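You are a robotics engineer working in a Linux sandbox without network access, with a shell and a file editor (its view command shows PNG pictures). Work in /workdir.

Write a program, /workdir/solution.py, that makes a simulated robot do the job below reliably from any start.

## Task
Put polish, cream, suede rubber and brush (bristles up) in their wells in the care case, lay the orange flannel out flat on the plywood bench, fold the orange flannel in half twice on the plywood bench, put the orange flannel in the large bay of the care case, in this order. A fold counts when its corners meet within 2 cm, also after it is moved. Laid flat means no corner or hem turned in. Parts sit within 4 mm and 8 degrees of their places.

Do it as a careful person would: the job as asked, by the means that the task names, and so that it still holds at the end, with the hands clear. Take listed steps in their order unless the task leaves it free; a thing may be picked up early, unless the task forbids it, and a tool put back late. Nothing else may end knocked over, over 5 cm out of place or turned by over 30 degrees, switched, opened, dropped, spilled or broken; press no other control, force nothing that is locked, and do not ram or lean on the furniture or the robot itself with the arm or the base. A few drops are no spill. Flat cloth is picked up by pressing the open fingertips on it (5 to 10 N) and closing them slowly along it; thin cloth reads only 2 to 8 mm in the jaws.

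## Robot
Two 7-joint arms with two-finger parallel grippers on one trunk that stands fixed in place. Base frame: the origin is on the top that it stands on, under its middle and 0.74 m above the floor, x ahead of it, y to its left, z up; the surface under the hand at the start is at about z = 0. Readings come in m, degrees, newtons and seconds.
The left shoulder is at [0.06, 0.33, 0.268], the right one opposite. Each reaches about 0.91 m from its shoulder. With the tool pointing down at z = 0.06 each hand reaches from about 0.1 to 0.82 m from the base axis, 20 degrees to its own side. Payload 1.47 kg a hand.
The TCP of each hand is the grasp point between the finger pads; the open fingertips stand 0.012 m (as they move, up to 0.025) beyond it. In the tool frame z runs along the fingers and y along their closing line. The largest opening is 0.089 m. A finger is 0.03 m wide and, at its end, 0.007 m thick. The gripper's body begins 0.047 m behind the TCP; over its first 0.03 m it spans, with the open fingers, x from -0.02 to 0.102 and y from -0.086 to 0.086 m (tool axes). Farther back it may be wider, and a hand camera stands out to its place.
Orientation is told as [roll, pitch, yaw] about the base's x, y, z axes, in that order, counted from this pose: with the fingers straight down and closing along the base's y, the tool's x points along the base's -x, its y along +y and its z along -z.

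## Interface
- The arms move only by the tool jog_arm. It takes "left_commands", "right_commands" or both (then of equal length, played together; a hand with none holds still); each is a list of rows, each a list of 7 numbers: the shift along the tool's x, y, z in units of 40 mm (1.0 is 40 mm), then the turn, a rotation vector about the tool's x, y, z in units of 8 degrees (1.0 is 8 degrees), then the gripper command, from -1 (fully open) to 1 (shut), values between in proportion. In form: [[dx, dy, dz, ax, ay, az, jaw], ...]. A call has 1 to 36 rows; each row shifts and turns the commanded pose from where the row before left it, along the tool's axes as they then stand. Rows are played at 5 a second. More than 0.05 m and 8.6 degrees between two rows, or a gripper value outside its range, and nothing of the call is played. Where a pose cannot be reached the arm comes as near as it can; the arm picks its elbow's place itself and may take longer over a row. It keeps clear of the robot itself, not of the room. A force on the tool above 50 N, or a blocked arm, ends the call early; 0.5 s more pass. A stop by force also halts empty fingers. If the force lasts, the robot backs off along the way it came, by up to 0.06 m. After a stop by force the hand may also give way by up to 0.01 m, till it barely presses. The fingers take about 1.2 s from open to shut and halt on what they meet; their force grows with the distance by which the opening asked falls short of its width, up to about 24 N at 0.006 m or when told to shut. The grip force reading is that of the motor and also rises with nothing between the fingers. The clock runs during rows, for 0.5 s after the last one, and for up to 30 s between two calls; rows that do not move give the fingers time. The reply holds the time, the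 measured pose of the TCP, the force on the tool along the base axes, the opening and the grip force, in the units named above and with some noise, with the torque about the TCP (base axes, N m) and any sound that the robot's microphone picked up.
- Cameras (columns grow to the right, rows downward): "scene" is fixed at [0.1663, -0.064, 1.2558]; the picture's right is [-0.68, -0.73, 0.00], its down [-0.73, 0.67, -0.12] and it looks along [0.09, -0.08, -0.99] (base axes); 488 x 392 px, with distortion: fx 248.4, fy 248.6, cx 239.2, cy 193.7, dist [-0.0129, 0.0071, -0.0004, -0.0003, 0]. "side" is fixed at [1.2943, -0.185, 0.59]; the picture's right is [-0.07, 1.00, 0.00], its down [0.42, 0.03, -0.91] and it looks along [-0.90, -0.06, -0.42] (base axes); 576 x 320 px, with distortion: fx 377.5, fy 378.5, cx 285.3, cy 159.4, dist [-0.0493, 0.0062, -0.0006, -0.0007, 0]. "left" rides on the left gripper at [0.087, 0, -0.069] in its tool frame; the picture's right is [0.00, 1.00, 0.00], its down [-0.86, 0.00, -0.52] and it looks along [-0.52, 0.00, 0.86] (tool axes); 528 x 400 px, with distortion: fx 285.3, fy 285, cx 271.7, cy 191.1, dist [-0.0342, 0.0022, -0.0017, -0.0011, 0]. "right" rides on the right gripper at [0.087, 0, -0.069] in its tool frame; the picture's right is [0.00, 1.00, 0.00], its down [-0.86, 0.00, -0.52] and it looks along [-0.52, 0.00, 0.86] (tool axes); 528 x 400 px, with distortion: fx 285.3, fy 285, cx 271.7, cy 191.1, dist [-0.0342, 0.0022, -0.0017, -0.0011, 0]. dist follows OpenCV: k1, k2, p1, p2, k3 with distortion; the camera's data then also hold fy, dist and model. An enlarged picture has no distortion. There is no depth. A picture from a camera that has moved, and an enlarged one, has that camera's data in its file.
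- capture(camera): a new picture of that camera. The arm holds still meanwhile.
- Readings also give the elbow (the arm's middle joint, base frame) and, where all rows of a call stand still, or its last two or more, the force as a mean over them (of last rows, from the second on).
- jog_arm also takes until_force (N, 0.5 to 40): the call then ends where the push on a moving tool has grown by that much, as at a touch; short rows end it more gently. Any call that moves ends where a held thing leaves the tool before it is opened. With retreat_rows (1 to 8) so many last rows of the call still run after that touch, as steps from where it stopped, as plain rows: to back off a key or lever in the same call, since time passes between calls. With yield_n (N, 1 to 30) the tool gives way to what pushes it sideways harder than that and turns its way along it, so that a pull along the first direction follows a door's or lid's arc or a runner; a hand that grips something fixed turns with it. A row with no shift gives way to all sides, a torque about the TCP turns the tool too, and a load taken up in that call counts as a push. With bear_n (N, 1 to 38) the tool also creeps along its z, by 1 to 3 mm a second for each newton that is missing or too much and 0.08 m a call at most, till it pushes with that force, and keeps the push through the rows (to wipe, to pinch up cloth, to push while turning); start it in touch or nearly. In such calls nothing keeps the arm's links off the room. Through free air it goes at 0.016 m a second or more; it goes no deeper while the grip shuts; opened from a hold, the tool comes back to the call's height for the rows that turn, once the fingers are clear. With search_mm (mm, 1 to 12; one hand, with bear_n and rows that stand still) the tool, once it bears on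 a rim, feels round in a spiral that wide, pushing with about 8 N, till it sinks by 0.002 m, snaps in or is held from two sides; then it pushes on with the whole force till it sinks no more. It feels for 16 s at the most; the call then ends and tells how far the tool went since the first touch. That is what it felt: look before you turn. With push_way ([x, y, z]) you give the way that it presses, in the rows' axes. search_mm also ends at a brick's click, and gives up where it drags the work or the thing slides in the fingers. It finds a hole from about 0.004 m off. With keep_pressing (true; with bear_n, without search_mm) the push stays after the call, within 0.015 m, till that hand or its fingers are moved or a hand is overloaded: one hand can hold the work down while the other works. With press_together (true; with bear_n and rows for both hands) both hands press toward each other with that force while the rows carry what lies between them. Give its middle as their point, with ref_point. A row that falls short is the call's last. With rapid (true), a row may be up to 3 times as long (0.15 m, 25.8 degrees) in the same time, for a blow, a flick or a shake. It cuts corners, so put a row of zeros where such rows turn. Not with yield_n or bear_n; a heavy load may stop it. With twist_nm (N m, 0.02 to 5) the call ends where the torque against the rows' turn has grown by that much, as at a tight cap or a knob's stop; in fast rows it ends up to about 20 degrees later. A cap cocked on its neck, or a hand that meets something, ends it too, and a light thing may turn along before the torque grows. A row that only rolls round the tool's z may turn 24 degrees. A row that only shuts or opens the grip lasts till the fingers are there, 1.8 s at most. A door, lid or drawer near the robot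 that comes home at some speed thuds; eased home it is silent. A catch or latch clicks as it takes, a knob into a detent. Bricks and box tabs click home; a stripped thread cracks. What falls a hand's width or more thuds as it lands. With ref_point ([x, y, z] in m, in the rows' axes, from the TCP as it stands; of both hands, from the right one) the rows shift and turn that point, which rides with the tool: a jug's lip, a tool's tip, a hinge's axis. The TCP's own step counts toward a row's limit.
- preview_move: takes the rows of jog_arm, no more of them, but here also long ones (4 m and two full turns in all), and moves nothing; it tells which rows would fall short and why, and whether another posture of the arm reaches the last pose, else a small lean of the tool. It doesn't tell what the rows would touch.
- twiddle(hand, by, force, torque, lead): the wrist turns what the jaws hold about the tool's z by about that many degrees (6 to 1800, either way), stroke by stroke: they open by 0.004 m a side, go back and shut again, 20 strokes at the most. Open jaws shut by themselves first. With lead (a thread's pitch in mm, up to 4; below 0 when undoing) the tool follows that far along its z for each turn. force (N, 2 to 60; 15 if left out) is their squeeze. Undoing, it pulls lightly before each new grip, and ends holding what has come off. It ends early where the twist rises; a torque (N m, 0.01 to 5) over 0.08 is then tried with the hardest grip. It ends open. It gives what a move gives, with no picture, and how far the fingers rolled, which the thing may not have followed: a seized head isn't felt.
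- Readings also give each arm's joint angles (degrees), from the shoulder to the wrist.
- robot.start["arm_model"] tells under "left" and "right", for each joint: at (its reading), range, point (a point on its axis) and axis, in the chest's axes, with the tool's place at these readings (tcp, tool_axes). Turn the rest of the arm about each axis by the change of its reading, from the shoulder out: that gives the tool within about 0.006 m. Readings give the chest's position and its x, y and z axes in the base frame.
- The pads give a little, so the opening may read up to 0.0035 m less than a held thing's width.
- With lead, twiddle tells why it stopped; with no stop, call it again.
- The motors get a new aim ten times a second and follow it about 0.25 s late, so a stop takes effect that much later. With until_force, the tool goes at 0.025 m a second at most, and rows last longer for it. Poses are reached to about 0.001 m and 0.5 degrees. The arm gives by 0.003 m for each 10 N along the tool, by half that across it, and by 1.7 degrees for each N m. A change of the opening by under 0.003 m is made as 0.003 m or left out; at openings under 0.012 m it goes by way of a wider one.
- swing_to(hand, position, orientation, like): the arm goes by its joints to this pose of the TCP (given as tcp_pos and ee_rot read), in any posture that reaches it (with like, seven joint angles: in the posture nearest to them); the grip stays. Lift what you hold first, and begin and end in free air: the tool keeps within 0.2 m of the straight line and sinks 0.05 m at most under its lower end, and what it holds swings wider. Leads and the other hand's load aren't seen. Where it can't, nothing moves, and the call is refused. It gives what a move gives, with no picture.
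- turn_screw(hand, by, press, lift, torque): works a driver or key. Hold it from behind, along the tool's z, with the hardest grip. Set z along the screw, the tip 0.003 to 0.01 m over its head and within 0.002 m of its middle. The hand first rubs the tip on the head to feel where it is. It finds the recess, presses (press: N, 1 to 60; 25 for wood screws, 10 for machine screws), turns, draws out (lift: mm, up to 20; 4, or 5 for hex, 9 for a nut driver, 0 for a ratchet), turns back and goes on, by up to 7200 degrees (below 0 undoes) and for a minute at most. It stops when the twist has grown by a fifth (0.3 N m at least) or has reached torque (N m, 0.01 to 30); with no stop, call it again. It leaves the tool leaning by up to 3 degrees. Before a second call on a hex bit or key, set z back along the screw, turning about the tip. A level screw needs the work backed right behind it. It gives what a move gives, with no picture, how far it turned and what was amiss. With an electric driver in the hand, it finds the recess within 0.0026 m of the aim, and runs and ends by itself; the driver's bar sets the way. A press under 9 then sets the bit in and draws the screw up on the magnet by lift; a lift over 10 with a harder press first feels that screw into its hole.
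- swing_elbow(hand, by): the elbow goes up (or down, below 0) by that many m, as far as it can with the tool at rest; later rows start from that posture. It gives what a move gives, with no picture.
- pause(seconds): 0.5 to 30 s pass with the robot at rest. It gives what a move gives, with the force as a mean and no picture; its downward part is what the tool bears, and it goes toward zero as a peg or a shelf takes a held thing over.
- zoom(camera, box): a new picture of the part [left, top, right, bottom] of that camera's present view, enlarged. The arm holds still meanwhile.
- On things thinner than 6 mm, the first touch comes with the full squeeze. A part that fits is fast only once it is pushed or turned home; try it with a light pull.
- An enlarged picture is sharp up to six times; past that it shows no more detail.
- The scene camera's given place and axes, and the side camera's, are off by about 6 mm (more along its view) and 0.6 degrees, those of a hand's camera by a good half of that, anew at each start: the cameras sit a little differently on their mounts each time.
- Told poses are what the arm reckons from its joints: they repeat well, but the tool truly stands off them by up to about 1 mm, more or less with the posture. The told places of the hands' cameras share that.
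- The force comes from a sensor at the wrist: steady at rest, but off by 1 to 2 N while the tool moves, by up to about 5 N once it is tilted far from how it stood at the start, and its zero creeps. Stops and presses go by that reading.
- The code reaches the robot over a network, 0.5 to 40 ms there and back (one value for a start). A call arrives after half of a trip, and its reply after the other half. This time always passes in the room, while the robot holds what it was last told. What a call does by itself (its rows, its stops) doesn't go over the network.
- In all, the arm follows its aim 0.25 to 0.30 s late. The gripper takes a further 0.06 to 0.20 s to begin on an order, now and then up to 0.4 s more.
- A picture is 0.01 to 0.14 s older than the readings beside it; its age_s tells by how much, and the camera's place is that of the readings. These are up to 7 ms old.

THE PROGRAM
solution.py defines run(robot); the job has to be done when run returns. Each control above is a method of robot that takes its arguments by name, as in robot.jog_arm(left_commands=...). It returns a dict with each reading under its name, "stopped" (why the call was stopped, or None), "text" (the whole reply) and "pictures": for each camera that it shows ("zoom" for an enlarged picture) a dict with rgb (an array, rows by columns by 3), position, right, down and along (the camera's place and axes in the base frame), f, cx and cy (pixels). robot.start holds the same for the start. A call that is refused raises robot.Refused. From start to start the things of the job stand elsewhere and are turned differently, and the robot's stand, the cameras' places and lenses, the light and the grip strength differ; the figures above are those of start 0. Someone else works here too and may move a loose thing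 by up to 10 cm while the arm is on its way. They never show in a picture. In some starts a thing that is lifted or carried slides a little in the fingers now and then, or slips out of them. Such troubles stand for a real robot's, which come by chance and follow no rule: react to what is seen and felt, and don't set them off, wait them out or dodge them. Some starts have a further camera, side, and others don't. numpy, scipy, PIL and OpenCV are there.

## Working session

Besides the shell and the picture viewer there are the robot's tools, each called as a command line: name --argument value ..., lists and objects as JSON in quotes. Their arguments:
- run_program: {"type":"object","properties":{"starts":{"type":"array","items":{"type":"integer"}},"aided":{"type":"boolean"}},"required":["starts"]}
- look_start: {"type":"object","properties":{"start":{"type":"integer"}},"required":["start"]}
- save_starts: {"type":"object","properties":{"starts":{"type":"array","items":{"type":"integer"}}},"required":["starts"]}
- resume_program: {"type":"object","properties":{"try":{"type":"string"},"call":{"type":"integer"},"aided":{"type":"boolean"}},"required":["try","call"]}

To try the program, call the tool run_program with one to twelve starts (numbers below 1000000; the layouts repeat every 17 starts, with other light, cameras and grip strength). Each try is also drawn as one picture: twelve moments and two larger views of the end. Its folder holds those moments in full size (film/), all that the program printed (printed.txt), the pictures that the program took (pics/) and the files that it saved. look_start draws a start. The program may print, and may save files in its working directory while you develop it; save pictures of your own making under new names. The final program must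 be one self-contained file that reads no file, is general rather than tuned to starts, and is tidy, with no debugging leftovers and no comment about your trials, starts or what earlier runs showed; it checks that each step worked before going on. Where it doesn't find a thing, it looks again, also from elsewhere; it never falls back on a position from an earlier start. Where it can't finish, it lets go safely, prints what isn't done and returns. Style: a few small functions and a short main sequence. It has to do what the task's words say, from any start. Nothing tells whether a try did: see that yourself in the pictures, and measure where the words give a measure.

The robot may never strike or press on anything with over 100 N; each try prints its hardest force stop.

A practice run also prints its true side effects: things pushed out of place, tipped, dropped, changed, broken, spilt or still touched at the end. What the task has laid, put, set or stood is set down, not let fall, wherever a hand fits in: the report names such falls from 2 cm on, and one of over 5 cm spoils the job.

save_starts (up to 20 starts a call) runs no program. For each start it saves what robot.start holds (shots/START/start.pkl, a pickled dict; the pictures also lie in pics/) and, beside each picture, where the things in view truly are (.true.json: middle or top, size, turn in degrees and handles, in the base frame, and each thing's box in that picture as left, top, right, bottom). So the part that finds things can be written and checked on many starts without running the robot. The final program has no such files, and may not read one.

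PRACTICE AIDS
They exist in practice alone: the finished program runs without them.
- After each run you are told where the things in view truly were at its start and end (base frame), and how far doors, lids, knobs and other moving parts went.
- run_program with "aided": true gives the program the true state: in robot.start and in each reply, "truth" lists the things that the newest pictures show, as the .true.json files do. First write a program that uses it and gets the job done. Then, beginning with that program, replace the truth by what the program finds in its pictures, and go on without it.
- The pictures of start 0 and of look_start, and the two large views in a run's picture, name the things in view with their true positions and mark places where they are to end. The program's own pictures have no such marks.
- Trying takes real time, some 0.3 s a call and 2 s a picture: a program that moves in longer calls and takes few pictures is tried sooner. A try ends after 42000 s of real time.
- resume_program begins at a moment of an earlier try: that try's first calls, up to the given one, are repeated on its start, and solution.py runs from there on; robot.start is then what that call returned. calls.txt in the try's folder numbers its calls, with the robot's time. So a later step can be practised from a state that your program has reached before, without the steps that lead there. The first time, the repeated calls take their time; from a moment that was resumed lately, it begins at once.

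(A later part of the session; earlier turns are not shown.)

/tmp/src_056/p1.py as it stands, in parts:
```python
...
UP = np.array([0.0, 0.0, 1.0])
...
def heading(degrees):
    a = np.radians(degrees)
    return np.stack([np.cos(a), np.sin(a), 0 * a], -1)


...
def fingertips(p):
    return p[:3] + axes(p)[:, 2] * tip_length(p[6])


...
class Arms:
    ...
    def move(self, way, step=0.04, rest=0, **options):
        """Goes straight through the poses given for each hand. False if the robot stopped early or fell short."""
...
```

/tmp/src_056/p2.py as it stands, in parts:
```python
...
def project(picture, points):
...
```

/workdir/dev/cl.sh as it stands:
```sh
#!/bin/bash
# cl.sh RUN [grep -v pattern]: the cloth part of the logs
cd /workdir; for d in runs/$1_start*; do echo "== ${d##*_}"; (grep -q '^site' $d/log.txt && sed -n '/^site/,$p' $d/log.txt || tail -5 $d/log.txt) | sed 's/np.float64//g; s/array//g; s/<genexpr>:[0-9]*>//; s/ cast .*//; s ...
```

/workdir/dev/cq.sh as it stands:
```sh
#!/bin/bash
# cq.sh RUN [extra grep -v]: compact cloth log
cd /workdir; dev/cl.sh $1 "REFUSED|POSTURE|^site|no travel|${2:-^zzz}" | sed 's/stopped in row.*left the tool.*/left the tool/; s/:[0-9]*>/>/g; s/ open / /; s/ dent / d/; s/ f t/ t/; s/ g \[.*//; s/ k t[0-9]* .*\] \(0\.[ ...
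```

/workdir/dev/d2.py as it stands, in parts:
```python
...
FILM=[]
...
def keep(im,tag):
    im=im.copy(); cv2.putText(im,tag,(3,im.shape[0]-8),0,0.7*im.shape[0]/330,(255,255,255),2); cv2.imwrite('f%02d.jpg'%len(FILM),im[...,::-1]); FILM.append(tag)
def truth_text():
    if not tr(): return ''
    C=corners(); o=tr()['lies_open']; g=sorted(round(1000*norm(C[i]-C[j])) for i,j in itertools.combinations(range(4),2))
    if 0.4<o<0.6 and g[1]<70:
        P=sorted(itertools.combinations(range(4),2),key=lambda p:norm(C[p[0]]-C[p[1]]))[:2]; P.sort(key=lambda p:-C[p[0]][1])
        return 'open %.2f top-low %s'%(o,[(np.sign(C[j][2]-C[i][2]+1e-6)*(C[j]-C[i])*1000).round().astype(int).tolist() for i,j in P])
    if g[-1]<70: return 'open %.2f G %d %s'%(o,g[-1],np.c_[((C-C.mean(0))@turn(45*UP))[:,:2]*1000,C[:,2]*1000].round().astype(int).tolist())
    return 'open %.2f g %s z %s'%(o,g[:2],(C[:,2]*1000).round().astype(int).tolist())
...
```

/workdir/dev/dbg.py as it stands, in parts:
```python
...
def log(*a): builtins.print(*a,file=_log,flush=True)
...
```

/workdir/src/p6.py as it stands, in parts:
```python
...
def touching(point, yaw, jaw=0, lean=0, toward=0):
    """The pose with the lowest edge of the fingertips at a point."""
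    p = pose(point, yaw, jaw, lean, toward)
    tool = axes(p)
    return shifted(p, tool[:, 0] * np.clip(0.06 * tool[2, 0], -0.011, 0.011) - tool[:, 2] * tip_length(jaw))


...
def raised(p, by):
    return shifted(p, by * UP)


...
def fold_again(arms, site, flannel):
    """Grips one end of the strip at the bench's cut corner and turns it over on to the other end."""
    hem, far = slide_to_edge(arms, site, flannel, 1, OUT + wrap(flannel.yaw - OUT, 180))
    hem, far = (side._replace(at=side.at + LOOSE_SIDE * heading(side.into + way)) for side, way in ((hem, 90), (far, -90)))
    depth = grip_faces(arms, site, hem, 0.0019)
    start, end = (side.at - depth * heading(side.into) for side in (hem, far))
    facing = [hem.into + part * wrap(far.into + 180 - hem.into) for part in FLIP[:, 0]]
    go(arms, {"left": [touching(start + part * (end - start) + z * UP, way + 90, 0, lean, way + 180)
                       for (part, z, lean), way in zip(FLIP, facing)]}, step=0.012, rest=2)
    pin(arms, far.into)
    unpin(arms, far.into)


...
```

```bash
cd /workdir && cat > dev/y3.py <<'EOF'
SN={}
def state(arms,tag,at):
    cam='side' if 'side' in arms.robot.start['pictures'] else 'scene'
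    whole=arms.robot.start['pictures'][cam]
    c=project(whole,np.array(at,float)); r=whole['f']*0.11/((np.array(at)-whole['position'])@whole['along']); H,W=whole['rgb'].shape[:2]
    box=[int(max(0,c[0]-r)),int(max(0,c[1]-r)),int(min(W,c[0]+r)),int(min(H,c[1]+r))]
    keep(arms.robot.zoom(camera=cam,box=box)['pictures']['zoom']['rgb'],'%d %s'%(len(FILM),tag)); log('  snap',len(FILM)-1,tag,truth_text())
_un=unpin
def unpin(arms,way):
    single=len(arms.holding)==1; p=arms.at['left'].copy()
    _un(arms,way)
    if not single: return
    at=fingertips(p); ahead=heading(way); look=at-0.04*ahead+0.02*UP
    state(arms,'free',look)
    def stroke(at,tag):
        a,b=(touching(at+d*ahead,p[3],0) for d in (-0.016,0.008))
        arms.move({'left':[raised(a,0.05),raised(a,0.005),raised(b,0.004)]},step=0.008); arms.move({'left':arms.at['left']},rest=12,bear_n=6)
        arms.move({'left':raised(arms.at['left'],0.05)},step=0.015); state(arms,tag,look)
    stroke(at,'middle'); stroke(at+0.04*heading(way-90),'corner')
TMAX=1150
EOF
sed -i 's/    start, end = (side.at - depth \* heading(side.into) for side in (hem, far))/    start, end = hem.at - depth * heading(hem.into), far.at - (depth - SPRING) * heading(far.into)/; s/^LOOSE_SIDE = 0.015 .*/&\nSPRING = 0.003  # by which a fold draws its upper half back/' src/p6.py; grep -n "SPRING" src/p6.py; dev/mk.sh dev/d2.py dev/y3.py
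```

```text
338:SPRING = 0.003  # by which a fold draws its upper half back
397:    start, end = hem.at - depth * heading(hem.into), far.at - (depth - SPRING) * heading(far.into)
```

run_program --starts '[2,3,4,5,8,9,13,14,15,16,19,25]' --aided true

```text
start 2: the program ran to its end; ended at 1176 s after 760 calls; force stops 0; side effects: none; picture: runs/059_start2/film.png
truly, at the start (base frame, m): red polish tin middle [0.222, -0.315, 0.025], turned 90.0 degrees; blue cream jar middle [0.214, 0.078, 0.021], turned -174.0 degrees; shoe brush middle [0.222, -0.195, 0.028], turned 90.0 degrees; grey suede rubber middle [0.129, -0.071, 0.012], turned 142.0 degrees; orange flannel middle [0.283, 0.155, 0.016], its own corners [[0.351, 0.185, 0.001], [0.253, 0.227, 0.002], [0.185, 0.129, 0.01], [0.363, 0.089, 0.006]], 30% lying open; plywood bench top [0.152, -0.21, 0.0], turned 90.0 degrees; large bay of the care case top [0.392, -0.233, 0.017], turned 90.0 degrees; wooden care case middle [0.392, -0.16, 0.027], turned 90.0 degrees; care kit board middle [0.337, -0.16, 0.006], turned 90.0 degrees
truly, at the end (base frame, m): red polish tin middle [0.454, -0.094, 0.03], turned 107.0 degrees; blue cream jar middle [0.453, -0.029, 0.038], turned -172.0 degrees; shoe brush middle [0.385, -0.064, 0.033], turned 91.0 degrees; grey suede rubber middle [0.321, -0.064, 0.029], turned 91.0 degrees; orange flannel middle [0.244, 0.19, 0.014], its own corners [[0.203, 0.325, 0.001], [0.3, 0.116, 0.001], [0.287, 0.054, 0.001], [0.271, 0.182, 0.013]], 27% lying open; plywood bench top [0.152, -0.21, 0.0], turned 90.0 degrees; large bay of the care case top [0.394, -0.236, 0.017], turned 91.0 degrees
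Not finished: practice limit

start 3: the program ran to its end; ended at 1250 s after 801 calls; force stops 0; side effects: none; picture: runs/059_start3/film.png
truly, at the start (base frame, m): red polish tin middle [0.222, -0.315, 0.025], turned 90.0 degrees; blue cream jar middle [0.247, 0.051, 0.021], turned 90.0 degrees; shoe brush middle [0.222, -0.195, 0.028], turned 90.0 degrees; grey suede rubber middle [0.209, -0.022, 0.024], turned -93.0 degrees; orange flannel middle [0.318, 0.18, 0.018], its own corners [[0.406, 0.188, 0.001], [0.308, 0.244, 0.002], [0.21, 0.181, 0.002], [0.386, 0.085, 0.002]], 28% lying open; plywood bench top [0.152, -0.21, 0.0], turned 90.0 degrees; large bay of the care case top [0.392, -0.232, 0.017], turned 90.0 degrees; wooden care case middle [0.392, -0.16, 0.027], turned 90.0 degrees; care kit board middle [0.337, -0.16, 0.006], turned 90.0 degrees
truly, at the end (base frame, m): red polish tin middle [0.453, -0.094, 0.03], turned 112.0 degrees; blue cream jar middle [0.458, -0.029, 0.038], turned 87.0 degrees; shoe brush middle [0.388, -0.059, 0.033], turned 87.0 degrees; grey suede rubber middle [0.326, -0.057, 0.029], turned -92.0 degrees; orange flannel middle [0.255, 0.189, 0.012], its own corners [[0.258, 0.105, 0.001], [0.248, 0.034, 0.001], [0.352, 0.144, 0.008], [0.246, 0.38, 0.001]], 35% lying open; plywood bench top [0.152, -0.21, 0.0], turned 90.0 degrees; large bay of the care case top [0.388, -0.232, 0.017], turned 87.0 degrees; near heel margin middle [0.166, 0.673, 0.186], turned to 77.1 degrees (shut 0.0, open 80.0); near waist margin middle [0.17, 0.726, 0.186], turned to 75.9 degrees (shut 0.0, open 80.0); far heel margin middle [0.108, 0.673, 0.186], turned to 74.5 degrees (shut 0.0, open 80.0); near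 ball margin middle [0.176, 0.779, 0.187], turned to 77.9 degrees (shut 0.0, open 80.0); far waist margin middle [0.104, 0.726, 0.186], turned to 74.1 degrees (shut 0.0, open 80.0); far ball margin middle [0.1, 0.779, 0.186], turned to 76.6 degrees (shut 0.0, open 80.0)
truly, parts that move: near heel margin turns from 0 (shut) to 80 (open) degrees: 77.1 at the start, 77.1 to 77.1 on the way, 77.1 at the end; near waist margin turns from 0 (shut) to 80 (open) degrees: 75.9 at the start, 75.9 to 75.9 on the way, 75.9 at the end; far heel margin turns from 0 (shut) to 80 (open) degrees: 74.5 at the start, 74.5 to 74.5 on the way, 74.5 at the end; near ball margin turns from 0 (shut) to 80 (open) degrees: 77.9 at the start, 77.9 to 77.9 on the way, 77.9 at the end; far waist margin turns from 0 (shut) to 80 (open) degrees: 74.1 at the start, 74.1 to 74.1 on the way, 74.1 at the end; far ball margin turns from 0 (shut) to 80 (open) degrees: 76.6 at the start, 76.6 to 76.6 on the way, 76.6 at the end
Not finished: practice limit

start 4: the program ran to its end; ended at 975 s after 595 calls; force stops 0; side effects: none; picture: runs/059_start4/film.png
truly, at the start (base frame, m): red polish tin middle [0.222, -0.315, 0.025], turned 90.0 degrees; blue cream jar middle [0.148, 0.053, 0.021], turned -117.0 degrees; shoe brush middle [0.222, -0.195, 0.028], turned 90.0 degrees; grey suede rubber middle [0.155, -0.044, 0.021], turned 163.0 degrees; orange flannel middle [0.32, 0.152, 0.016], its own corners [[0.392, 0.196, 0.001], [0.285, 0.228, 0.002], [0.223, 0.127, 0.023], [0.443, 0.113, 0.003]], 33% lying open; plywood bench top [0.152, -0.21, 0.0], turned 90.0 degrees; large bay of the care case top [0.392, -0.232, 0.017], turned 90.0 degrees; wooden care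 case middle [0.392, -0.16, 0.027], turned 90.0 degrees; care kit board middle [0.337, -0.16, 0.006], turned 90.0 degrees
truly, at the end (base frame, m): red polish tin middle [0.454, -0.092, 0.03], turned 106.0 degrees; blue cream jar middle [0.453, -0.026, 0.038], turned -109.0 degrees; shoe brush middle [0.384, -0.06, 0.033], turned 90.0 degrees; grey suede rubber middle [0.322, -0.061, 0.029], turned -90.0 degrees; orange flannel middle [0.394, -0.231, 0.022], its own corners [[0.465, -0.175, 0.02], [0.466, -0.158, 0.022], [0.465, -0.16, 0.025], [0.463, -0.165, 0.02]], 26% lying open; plywood bench top [0.152, -0.21, 0.0], turned 90.0 degrees; large bay of the care case top [0.392, -0.232, 0.017], turned 90.0 degrees; near heel margin middle [0.166, 0.673, 0.186], turned to 77.1 degrees (shut 0.0, open 80.0); near waist margin middle [0.17, 0.726, 0.186], turned to 75.9 degrees (shut 0.0, open 80.0); far heel margin middle [0.108, 0.673, 0.186], turned to 74.5 degrees (shut 0.0, open 80.0); near ball margin middle [0.176, 0.779, 0.187], turned to 77.9 degrees (shut 0.0, open 80.0); far waist margin middle [0.104, 0.726, 0.186], turned to 74.1 degrees (shut 0.0, open 80.0); far ball margin middle [0.1, 0.779, 0.186], turned to 76.6 degrees (shut 0.0, open 80.0)
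truly, parts that move: near heel margin turns from 0 (shut) to 80 (open) degrees: 77.1 at the start, 77.1 to 77.1 on the way, 77.1 at the end; near waist margin turns from 0 (shut) to 80 (open) degrees: 75.9 at the start, 75.9 to 75.9 on the way, 75.9 at the end; far heel margin turns from 0 (shut) to 80 (open) degrees: 74.5 at the start, 74.5 to 74.5 on the way, 74.5 at the end; near ball margin turns from 0 (shut) to 80 (open) degrees: 77.9 at the start, 77.9 to 77.9 on the way, 77.9 at the end; far waist margin turns from 0 (shut) to 80 (open) degrees: 74.1 at the start, 74.1 to 74.1 on the way, 74.1 at the end; far ball margin turns from 0 (shut) to 80 (open) degrees: 76.6 at the start, 76.6 to 76.6 on the way, 76.6 at the end

start 5: the program ran to its end; ended at 1288 s after 779 calls; force stops 0; side effects: none; picture: runs/059_start5/film.png
truly, at the start (base frame, m): red polish tin middle [0.222, -0.315, 0.025], turned 90.0 degrees; blue cream jar middle [0.188, -0.003, 0.033], turned -89.0 degrees; shoe brush middle [0.222, -0.195, 0.028], turned 90.0 degrees; grey suede rubber middle [0.152, -0.08, 0.02], turned -146.0 degrees; orange flannel middle [0.249, 0.14, 0.021], its own corners [[0.339, 0.163, 0.001], [0.253, 0.209, 0.002], [0.144, 0.153, 0.001], [0.285, 0.056, 0.004]], 27% lying open; plywood bench top [0.152, -0.21, 0.0], turned 90.0 degrees; large bay of the care case top [0.392, -0.232, 0.017], turned 90.0 degrees; wooden care case middle [0.392, -0.16, 0.027], turned 90.0 degrees; care kit board middle [0.337, -0.16, 0.006], turned 90.0 degrees
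truly, at the end (base frame, m): red polish tin middle [0.452, -0.093, 0.03], turned 147.0 degrees; blue cream jar middle [0.453, -0.027, 0.038], turned -90.0 degrees; shoe brush middle [0.384, -0.06, 0.033], turned 90.0 degrees; grey suede rubber middle [0.321, -0.061, 0.029], turned -90.0 degrees; orange flannel middle [0.272, 0.247, 0.013], its own corners [[0.369, 0.274, 0.01], [0.249, 0.071, 0.001], [0.338, 0.201, 0.004], [0.306, 0.335, 0.002]], 31% lying open; plywood bench top [0.152, -0.21, 0.0], turned 90.0 degrees; large bay of the care case top [0.392, -0.233, 0.017], turned 90.0 degrees; near heel margin middle [0.166, 0.673, 0.186], turned to 77.1 degrees (shut 0.0, open 80.0); near waist margin middle [0.17, 0.726, 0.186], turned to 75.9 degrees (shut 0.0, open 80.0); far heel margin middle [0.108, 0.673, 0.186], turned to 74.5 degrees (shut 0.0, open 80.0); near ball margin middle [0.176, 0.779, 0.187], turned to 77.9 degrees (shut 0.0, open 80.0); far waist margin middle [0.104, 0.726, 0.186], turned to 74.1 degrees (shut 0.0, open 80.0); far ball margin middle [0.1, 0.779, 0.186], turned to 76.6 degrees (shut 0.0, open 80.0)
truly, parts that move: near heel margin turns from 0 (shut) to 80 (open) degrees: 77.1 at the start, 77.1 to 77.1 on the way, 77.1 at the end; near waist margin turns from 0 (shut) to 80 (open) degrees: 75.9 at the start, 75.9 to 75.9 on the way, 75.9 at the end; far heel margin turns from 0 (shut) to 80 (open) degrees: 74.5 at the start, 74.5 to 74.5 on the way, 74.5 at the end; near ball margin turns from 0 (shut) to 80 (open) degrees: 77.9 at the start, 77.9 to 77.9 on the way, 77.9 at the end; far waist margin turns from 0 (shut) to 80 (open) degrees: 74.1 at the start, 74.1 to 74.1 on the way, 74.1 at the end; far ball margin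 turns from 0 (shut) to 80 (open) degrees: 76.6 at the start, 76.6 to 76.6 on the way, 76.6 at the end
Not finished: practice limit

start 8: the program ran to its end; ended at 1012 s after 636 calls; force stops 0; side effects: none; picture: runs/059_start8/film.png
truly, at the start (base frame, m): red polish tin middle [0.222, -0.315, 0.025], turned 90.0 degrees; blue cream jar middle [0.194, -0.041, 0.033], turned 144.0 degrees; shoe brush middle [0.222, -0.195, 0.028], turned 90.0 degrees; grey suede rubber middle [0.158, -0.124, 0.021], turned -170.0 degrees; orange flannel middle [0.305, 0.166, 0.017], its own corners [[0.391, 0.169, 0.007], [0.304, 0.236, 0.002], [0.202, 0.164, 0.006], [0.347, 0.075, 0.005]], 29% lying open; plywood bench top [0.152, -0.21, 0.0], turned 90.0 degrees; large bay of the care case top [0.392, -0.232, 0.017], turned 90.0 degrees; wooden care case middle [0.392, -0.16, 0.027], turned 90.0 degrees; care kit board middle [0.337, -0.16, 0.006], turned 90.0 degrees
truly, at the end (base frame, m): red polish tin middle [0.454, -0.092, 0.03], turned 105.0 degrees; blue cream jar middle [0.453, -0.027, 0.038], turned 130.0 degrees; shoe brush middle [0.385, -0.061, 0.033], turned 90.0 degrees; grey suede rubber middle [0.322, -0.059, 0.029], turned -90.0 degrees; orange flannel middle [0.394, -0.226, 0.022], its own corners [[0.464, -0.155, 0.027], [0.464, -0.155, 0.021], [0.463, -0.157, 0.02], [0.457, -0.161, 0.018]], 27% lying open; plywood bench top [0.152, -0.21, 0.0], turned 90.0 degrees; large bay of the care case top [0.392, -0.232, 0.017], turned 90.0 degrees; near heel margin middle [0.166, 0.673, 0.186], turned to 77.1 degrees (shut 0.0, open 80.0); near waist margin middle [0.17, 0.726, 0.186], turned to 75.9 degrees (shut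 0.0, open 80.0); far heel margin middle [0.108, 0.673, 0.186], turned to 74.5 degrees (shut 0.0, open 80.0)
truly, parts that move: near heel margin turns from 0 (shut) to 80 (open) degrees: 77.1 at the start, 77.1 to 77.1 on the way, 77.1 at the end; near waist margin turns from 0 (shut) to 80 (open) degrees: 75.9 at the start, 75.9 to 75.9 on the way, 75.9 at the end; far heel margin turns from 0 (shut) to 80 (open) degrees: 74.5 at the start, 74.5 to 74.5 on the way, 74.5 at the end

start 9: the program ran to its end; ended at 1204 s after 652 calls; force stops 0; side effects: none; picture: runs/059_start9/film.png
truly, at the start (base frame, m): red polish tin middle [0.222, -0.315, 0.025], turned 90.0 degrees; blue cream jar middle [0.204, 0.063, 0.021], turned -48.0 degrees; shoe brush middle [0.222, -0.195, 0.028], turned 90.0 degrees; grey suede rubber middle [0.292, 0.062, 0.012], turned -39.0 degrees; orange flannel middle [0.336, 0.217, 0.018], its own corners [[0.413, 0.255, 0.001], [0.307, 0.289, 0.002], [0.235, 0.183, 0.003], [0.436, 0.149, 0.004]], 30% lying open; plywood bench top [0.152, -0.21, 0.0], turned 90.0 degrees; large bay of the care case top [0.392, -0.232, 0.017], turned 90.0 degrees; wooden care case middle [0.392, -0.16, 0.027], turned 90.0 degrees; care kit board middle [0.337, -0.16, 0.006], turned 90.0 degrees
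truly, at the end (base frame, m): red polish tin middle [0.452, -0.093, 0.03], turned 96.0 degrees; blue cream jar middle [0.451, -0.027, 0.038], turned -54.0 degrees; shoe brush middle [0.383, -0.06, 0.033], turned 90.0 degrees; grey suede rubber middle [0.322, -0.06, 0.029], turned -90.0 degrees; orange flannel middle [0.458, 0.197, -0.006], its own corners [[0.553, 0.343, -0.058], [0.551, 0.052, -0.057], [0.317, 0.05, 0.001], [0.32, 0.347, 0.001]], 82% lying open; plywood bench top [0.152, -0.21, 0.0], turned 90.0 degrees; large bay of the care case top [0.392, -0.233, 0.017], turned 90.0 degrees
Not finished: practice limit

start 13: the program ran to its end; ended at 897 s after 554 calls; force stops 0; side effects: none; picture: runs/059_start13/film.png
truly, at the start (base frame, m): red polish tin middle [0.222, -0.315, 0.025], turned 90.0 degrees; blue cream jar middle [0.169, 0.05, 0.021], turned 166.0 degrees; shoe brush middle [0.152, -0.149, 0.026], turned 6.0 degrees; grey suede rubber middle [0.183, -0.081, 0.024], turned -15.0 degrees; orange flannel middle [0.259, 0.144, 0.019], its own corners [[0.339, 0.167, 0.001], [0.255, 0.222, 0.002], [0.184, 0.15, 0.048], [0.342, 0.073, 0.005]], 24% lying open; plywood bench top [0.152, -0.21, 0.0], turned 90.0 degrees; large bay of the care case top [0.392, -0.232, 0.017], turned 90.0 degrees; wooden care case middle [0.392, -0.16, 0.027], turned 90.0 degrees; care kit board middle [0.337, -0.16, 0.006], turned 90.0 degrees
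truly, at the end (base frame, m): red polish tin middle [0.453, -0.092, 0.03], turned 106.0 degrees; blue cream jar middle [0.453, -0.026, 0.038], turned 167.0 degrees; shoe brush middle [0.384, -0.061, 0.033], turned 90.0 degrees; grey suede rubber middle [0.322, -0.061, 0.029], turned -90.0 degrees; orange flannel middle [0.395, -0.23, 0.021], its own corners [[0.465, -0.158, 0.022], [0.464, -0.166, 0.018], [0.467, -0.166, 0.019], [0.467, -0.156, 0.02]], 26% lying open; plywood bench top [0.152, -0.21, 0.0], turned 90.0 degrees; large bay of the care case top [0.392, -0.233, 0.017], turned 90.0 degrees; near heel margin middle [0.166, 0.673, 0.186], turned to 77.1 degrees (shut 0.0, open 80.0); near waist margin middle [0.17, 0.726, 0.186], turned to 75.9 degrees (shut 0.0, open 80.0); far heel margin middle [0.108, 0.673, 0.186], turned to 74.5 degrees (shut 0.0, open 80.0); near ball margin middle [0.176, 0.779, 0.187], turned to 77.9 degrees (shut 0.0, open 80.0); far waist margin middle [0.104, 0.726, 0.186], turned to 74.1 degrees (shut 0.0, open 80.0); far ball margin middle [0.1, 0.779, 0.186], turned to 76.6 degrees (shut 0.0, open 80.0)
truly, parts that move: near heel margin turns from 0 (shut) to 80 (open) degrees: 77.1 at the start, 77.1 to 77.1 on the way, 77.1 at the end; near waist margin turns from 0 (shut) to 80 (open) degrees: 75.9 at the start, 75.9 to 75.9 on the way, 75.9 at the end; far heel margin turns from 0 (shut) to 80 (open) degrees: 74.5 at the start, 74.5 to 74.5 on the way, 74.5 at the end; near ball margin turns from 0 (shut) to 80 (open) degrees: 77.9 at the start, 77.9 to 77.9 on the way, 77.9 at the end; far waist margin turns from 0 (shut) to 80 (open) degrees: 74.1 at the start, 74.1 to 74.1 on the way, 74.1 at the end; far ball margin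 turns from 0 (shut) to 80 (open) degrees: 76.6 at the start, 76.6 to 76.6 on the way, 76.6 at the end

start 14: the program ran to its end; ended at 1199 s after 770 calls; force stops 0; side effects: none; picture: runs/059_start14/film.png
truly, at the start (base frame, m): red polish tin middle [0.222, -0.315, 0.025], turned 90.0 degrees; blue cream jar middle [0.195, -0.019, 0.033], turned 33.0 degrees; shoe brush middle [0.218, -0.147, 0.028], turned -133.0 degrees; grey suede rubber middle [0.24, 0.075, 0.012], turned 168.0 degrees; orange flannel middle [0.263, 0.203, 0.019], its own corners [[0.348, 0.229, 0.006], [0.242, 0.277, 0.002], [0.155, 0.143, 0.001], [0.361, 0.15, 0.003]], 30% lying open; plywood bench top [0.152, -0.21, 0.0], turned 90.0 degrees; large bay of the care case top [0.392, -0.232, 0.017], turned 90.0 degrees; wooden care case middle [0.392, -0.16, 0.027], turned 90.0 degrees; care kit board middle [0.337, -0.16, 0.006], turned 90.0 degrees
truly, at the end (base frame, m): red polish tin middle [0.455, -0.092, 0.03], turned 113.0 degrees; blue cream jar middle [0.46, -0.027, 0.038], turned 40.0 degrees; shoe brush middle [0.39, -0.058, 0.033], turned -92.0 degrees; grey suede rubber middle [0.328, -0.056, 0.029], turned 88.0 degrees; orange flannel middle [0.257, 0.189, 0.011], its own corners [[0.267, 0.391, 0.005], [0.28, 0.153, 0.001], [0.273, 0.059, 0.016], [0.201, 0.191, 0.003]], 28% lying open; plywood bench top [0.152, -0.21, 0.0], turned 90.0 degrees; large bay of the care case top [0.391, -0.23, 0.017], turned 88.0 degrees
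Not finished: practice limit

start 15: the program ran to its end; ended at 1330 s after 813 calls; force stops 0; side effects: none; picture: runs/059_start15/film.png
truly, at the start (base frame, m): red polish tin middle [0.222, -0.315, 0.025], turned 90.0 degrees; blue cream jar middle [0.176, 0.072, 0.021], turned 153.0 degrees; shoe brush middle [0.222, -0.195, 0.028], turned 90.0 degrees; grey suede rubber middle [0.158, -0.056, 0.021], turned -136.0 degrees; orange flannel middle [0.287, 0.219, 0.02], its own corners [[0.368, 0.234, 0.005], [0.283, 0.296, 0.002], [0.268, 0.214, 0.044], [0.347, 0.147, 0.004]], 22% lying open; plywood bench top [0.152, -0.21, 0.0], turned 90.0 degrees; large bay of the care case top [0.392, -0.232, 0.017], turned 90.0 degrees; wooden care case middle [0.392, -0.16, 0.027], turned 90.0 degrees; care kit board middle [0.337, -0.16, 0.006], turned 90.0 degrees
truly, at the end (base frame, m): red polish tin middle [0.455, -0.093, 0.03], turned 104.0 degrees; blue cream jar middle [0.459, -0.028, 0.038], turned 159.0 degrees; shoe brush middle [0.39, -0.061, 0.033], turned 89.0 degrees; grey suede rubber middle [0.327, -0.06, 0.029], turned -91.0 degrees; orange flannel middle [0.298, 0.225, 0.006], its own corners [[0.447, 0.123, 0.021], [0.368, 0.282, 0.01], [0.238, 0.366, 0.002], [0.283, 0.094, 0.005]], 60% lying open; plywood bench top [0.152, -0.21, 0.0], turned 90.0 degrees; large bay of the care case top [0.393, -0.233, 0.017], turned 89.0 degrees
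Not finished: practice limit

start 16: the program ran to its end; ended at 1242 s after 808 calls; force stops 0; side effects: none; picture: runs/059_start16/film.png
truly, at the start (base frame, m): red polish tin middle [0.272, -0.315, 0.025], turned 90.0 degrees; blue cream jar middle [0.192, -0.046, 0.021], turned 63.0 degrees; shoe brush middle [0.214, -0.169, 0.028], turned 13.0 degrees; grey suede rubber middle [0.33, 0.073, 0.012], turned 91.0 degrees; orange flannel middle [0.306, 0.239, 0.021], its own corners [[0.382, 0.26, 0.001], [0.273, 0.29, 0.002], [0.244, 0.266, 0.025], [0.394, 0.145, 0.003]], 23% lying open; plywood bench top [0.202, -0.21, 0.0], turned 90.0 degrees; large bay of the care case top [0.442, -0.232, 0.017], turned 90.0 degrees; wooden care case middle [0.442, -0.16, 0.027], turned 90.0 degrees; care kit board middle [0.387, -0.16, 0.006], turned 90.0 degrees
truly, at the end (base frame, m): red polish tin middle [0.503, -0.093, 0.03], turned 90.0 degrees; blue cream jar middle [0.502, -0.027, 0.038], turned 67.0 degrees; shoe brush middle [0.435, -0.06, 0.033], turned 90.0 degrees; grey suede rubber middle [0.373, -0.06, 0.029], turned 90.0 degrees; orange flannel middle [0.319, 0.261, 0.01], its own corners [[0.348, 0.374, 0.001], [0.323, 0.223, 0.002], [0.329, 0.069, 0.011], [0.38, 0.301, 0.004]], 32% lying open; plywood bench top [0.202, -0.21, 0.0], turned 90.0 degrees; large bay of the care case top [0.442, -0.233, 0.017], turned 90.0 degrees
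Not finished: practice limit

start 19: the program ran to its end; ended at 1189 s after 705 calls; force stops 0; side effects: none; picture: runs/059_start19/film.png
truly, at the start (base frame, m): red polish tin middle [0.222, -0.315, 0.025], turned 90.0 degrees; blue cream jar middle [0.214, 0.078, 0.021], turned -174.0 degrees; shoe brush middle [0.222, -0.195, 0.028], turned 90.0 degrees; grey suede rubber middle [0.129, -0.071, 0.012], turned 142.0 degrees; orange flannel middle [0.283, 0.155, 0.016], its own corners [[0.351, 0.185, 0.001], [0.253, 0.227, 0.002], [0.185, 0.129, 0.01], [0.363, 0.089, 0.006]], 30% lying open; plywood bench top [0.152, -0.21, 0.0], turned 90.0 degrees; large bay of the care case top [0.392, -0.233, 0.017], turned 90.0 degrees; wooden care case middle [0.392, -0.16, 0.027], turned 90.0 degrees; care kit board middle [0.337, -0.16, 0.006], turned 90.0 degrees
truly, at the end (base frame, m): red polish tin middle [0.453, -0.093, 0.03], turned 112.0 degrees; blue cream jar middle [0.453, -0.027, 0.038], turned -174.0 degrees; shoe brush middle [0.385, -0.059, 0.033], turned 90.0 degrees; grey suede rubber middle [0.322, -0.061, 0.029], turned 90.0 degrees; orange flannel middle [0.463, 0.193, -0.005], its own corners [[0.553, 0.052, -0.06], [0.561, 0.34, -0.057], [0.322, 0.335, 0.003], [0.353, 0.098, 0.015]], 80% lying open; plywood bench top [0.152, -0.21, 0.0], turned 90.0 degrees; large bay of the care case top [0.392, -0.233, 0.017], turned 90.0 degrees
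truly, parts that move: near heel margin turns from 0 (shut) to 80 (open) degrees: 77.1 at the start, 77.1 to 77.1 on the way, 77.1 at the end
Not finished: practice limit

start 25: the program ran to its end; ended at 1191 s after 721 calls; force stops 0; side effects: none; picture: runs/059_start25/film.png
truly, at the start (base frame, m): red polish tin middle [0.222, -0.315, 0.025], turned 90.0 degrees; blue cream jar middle [0.194, -0.041, 0.033], turned 144.0 degrees; shoe brush middle [0.222, -0.195, 0.028], turned 90.0 degrees; grey suede rubber middle [0.158, -0.124, 0.021], turned -170.0 degrees; orange flannel middle [0.305, 0.166, 0.017], its own corners [[0.391, 0.169, 0.007], [0.304, 0.236, 0.002], [0.202, 0.164, 0.006], [0.347, 0.075, 0.005]], 29% lying open; plywood bench top [0.152, -0.21, 0.0], turned 90.0 degrees; large bay of the care case top [0.392, -0.232, 0.017], turned 90.0 degrees; wooden care case middle [0.392, -0.16, 0.027], turned 90.0 degrees; care kit board middle [0.337, -0.16, 0.006], turned 90.0 degrees
truly, at the end (base frame, m): red polish tin middle [0.453, -0.091, 0.03], turned 49.0 degrees; blue cream jar middle [0.453, -0.024, 0.038], turned 146.0 degrees; shoe brush middle [0.384, -0.061, 0.033], turned 91.0 degrees; grey suede rubber middle [0.323, -0.061, 0.029], turned -89.0 degrees; orange flannel middle [0.293, 0.197, 0.005], its own corners [[0.396, 0.054, 0.015], [0.417, 0.326, 0.015], [0.258, 0.347, 0.005], [0.244, 0.067, 0.003]], 69% lying open; plywood bench top [0.152, -0.21, 0.0], turned 90.0 degrees; large bay of the care case top [0.395, -0.232, 0.017], turned 91.0 degrees; near heel margin middle [0.166, 0.673, 0.186], turned to 77.1 degrees (shut 0.0, open 80.0); far heel margin middle [0.108, 0.673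, 0.186], turned to 74.5 degrees (shut 0.0, open 80.0)
truly, parts that move: near heel margin turns from 0 (shut) to 80 (open) degrees: 77.1 at the start, 77.1 to 77.1 on the way, 77.1 at the end; far heel margin turns from 0 (shut) to 80 (open) degrees: 74.5 at the start, 74.5 to 74.5 on the way, 74.5 at the end
Not finished: practice limit
```

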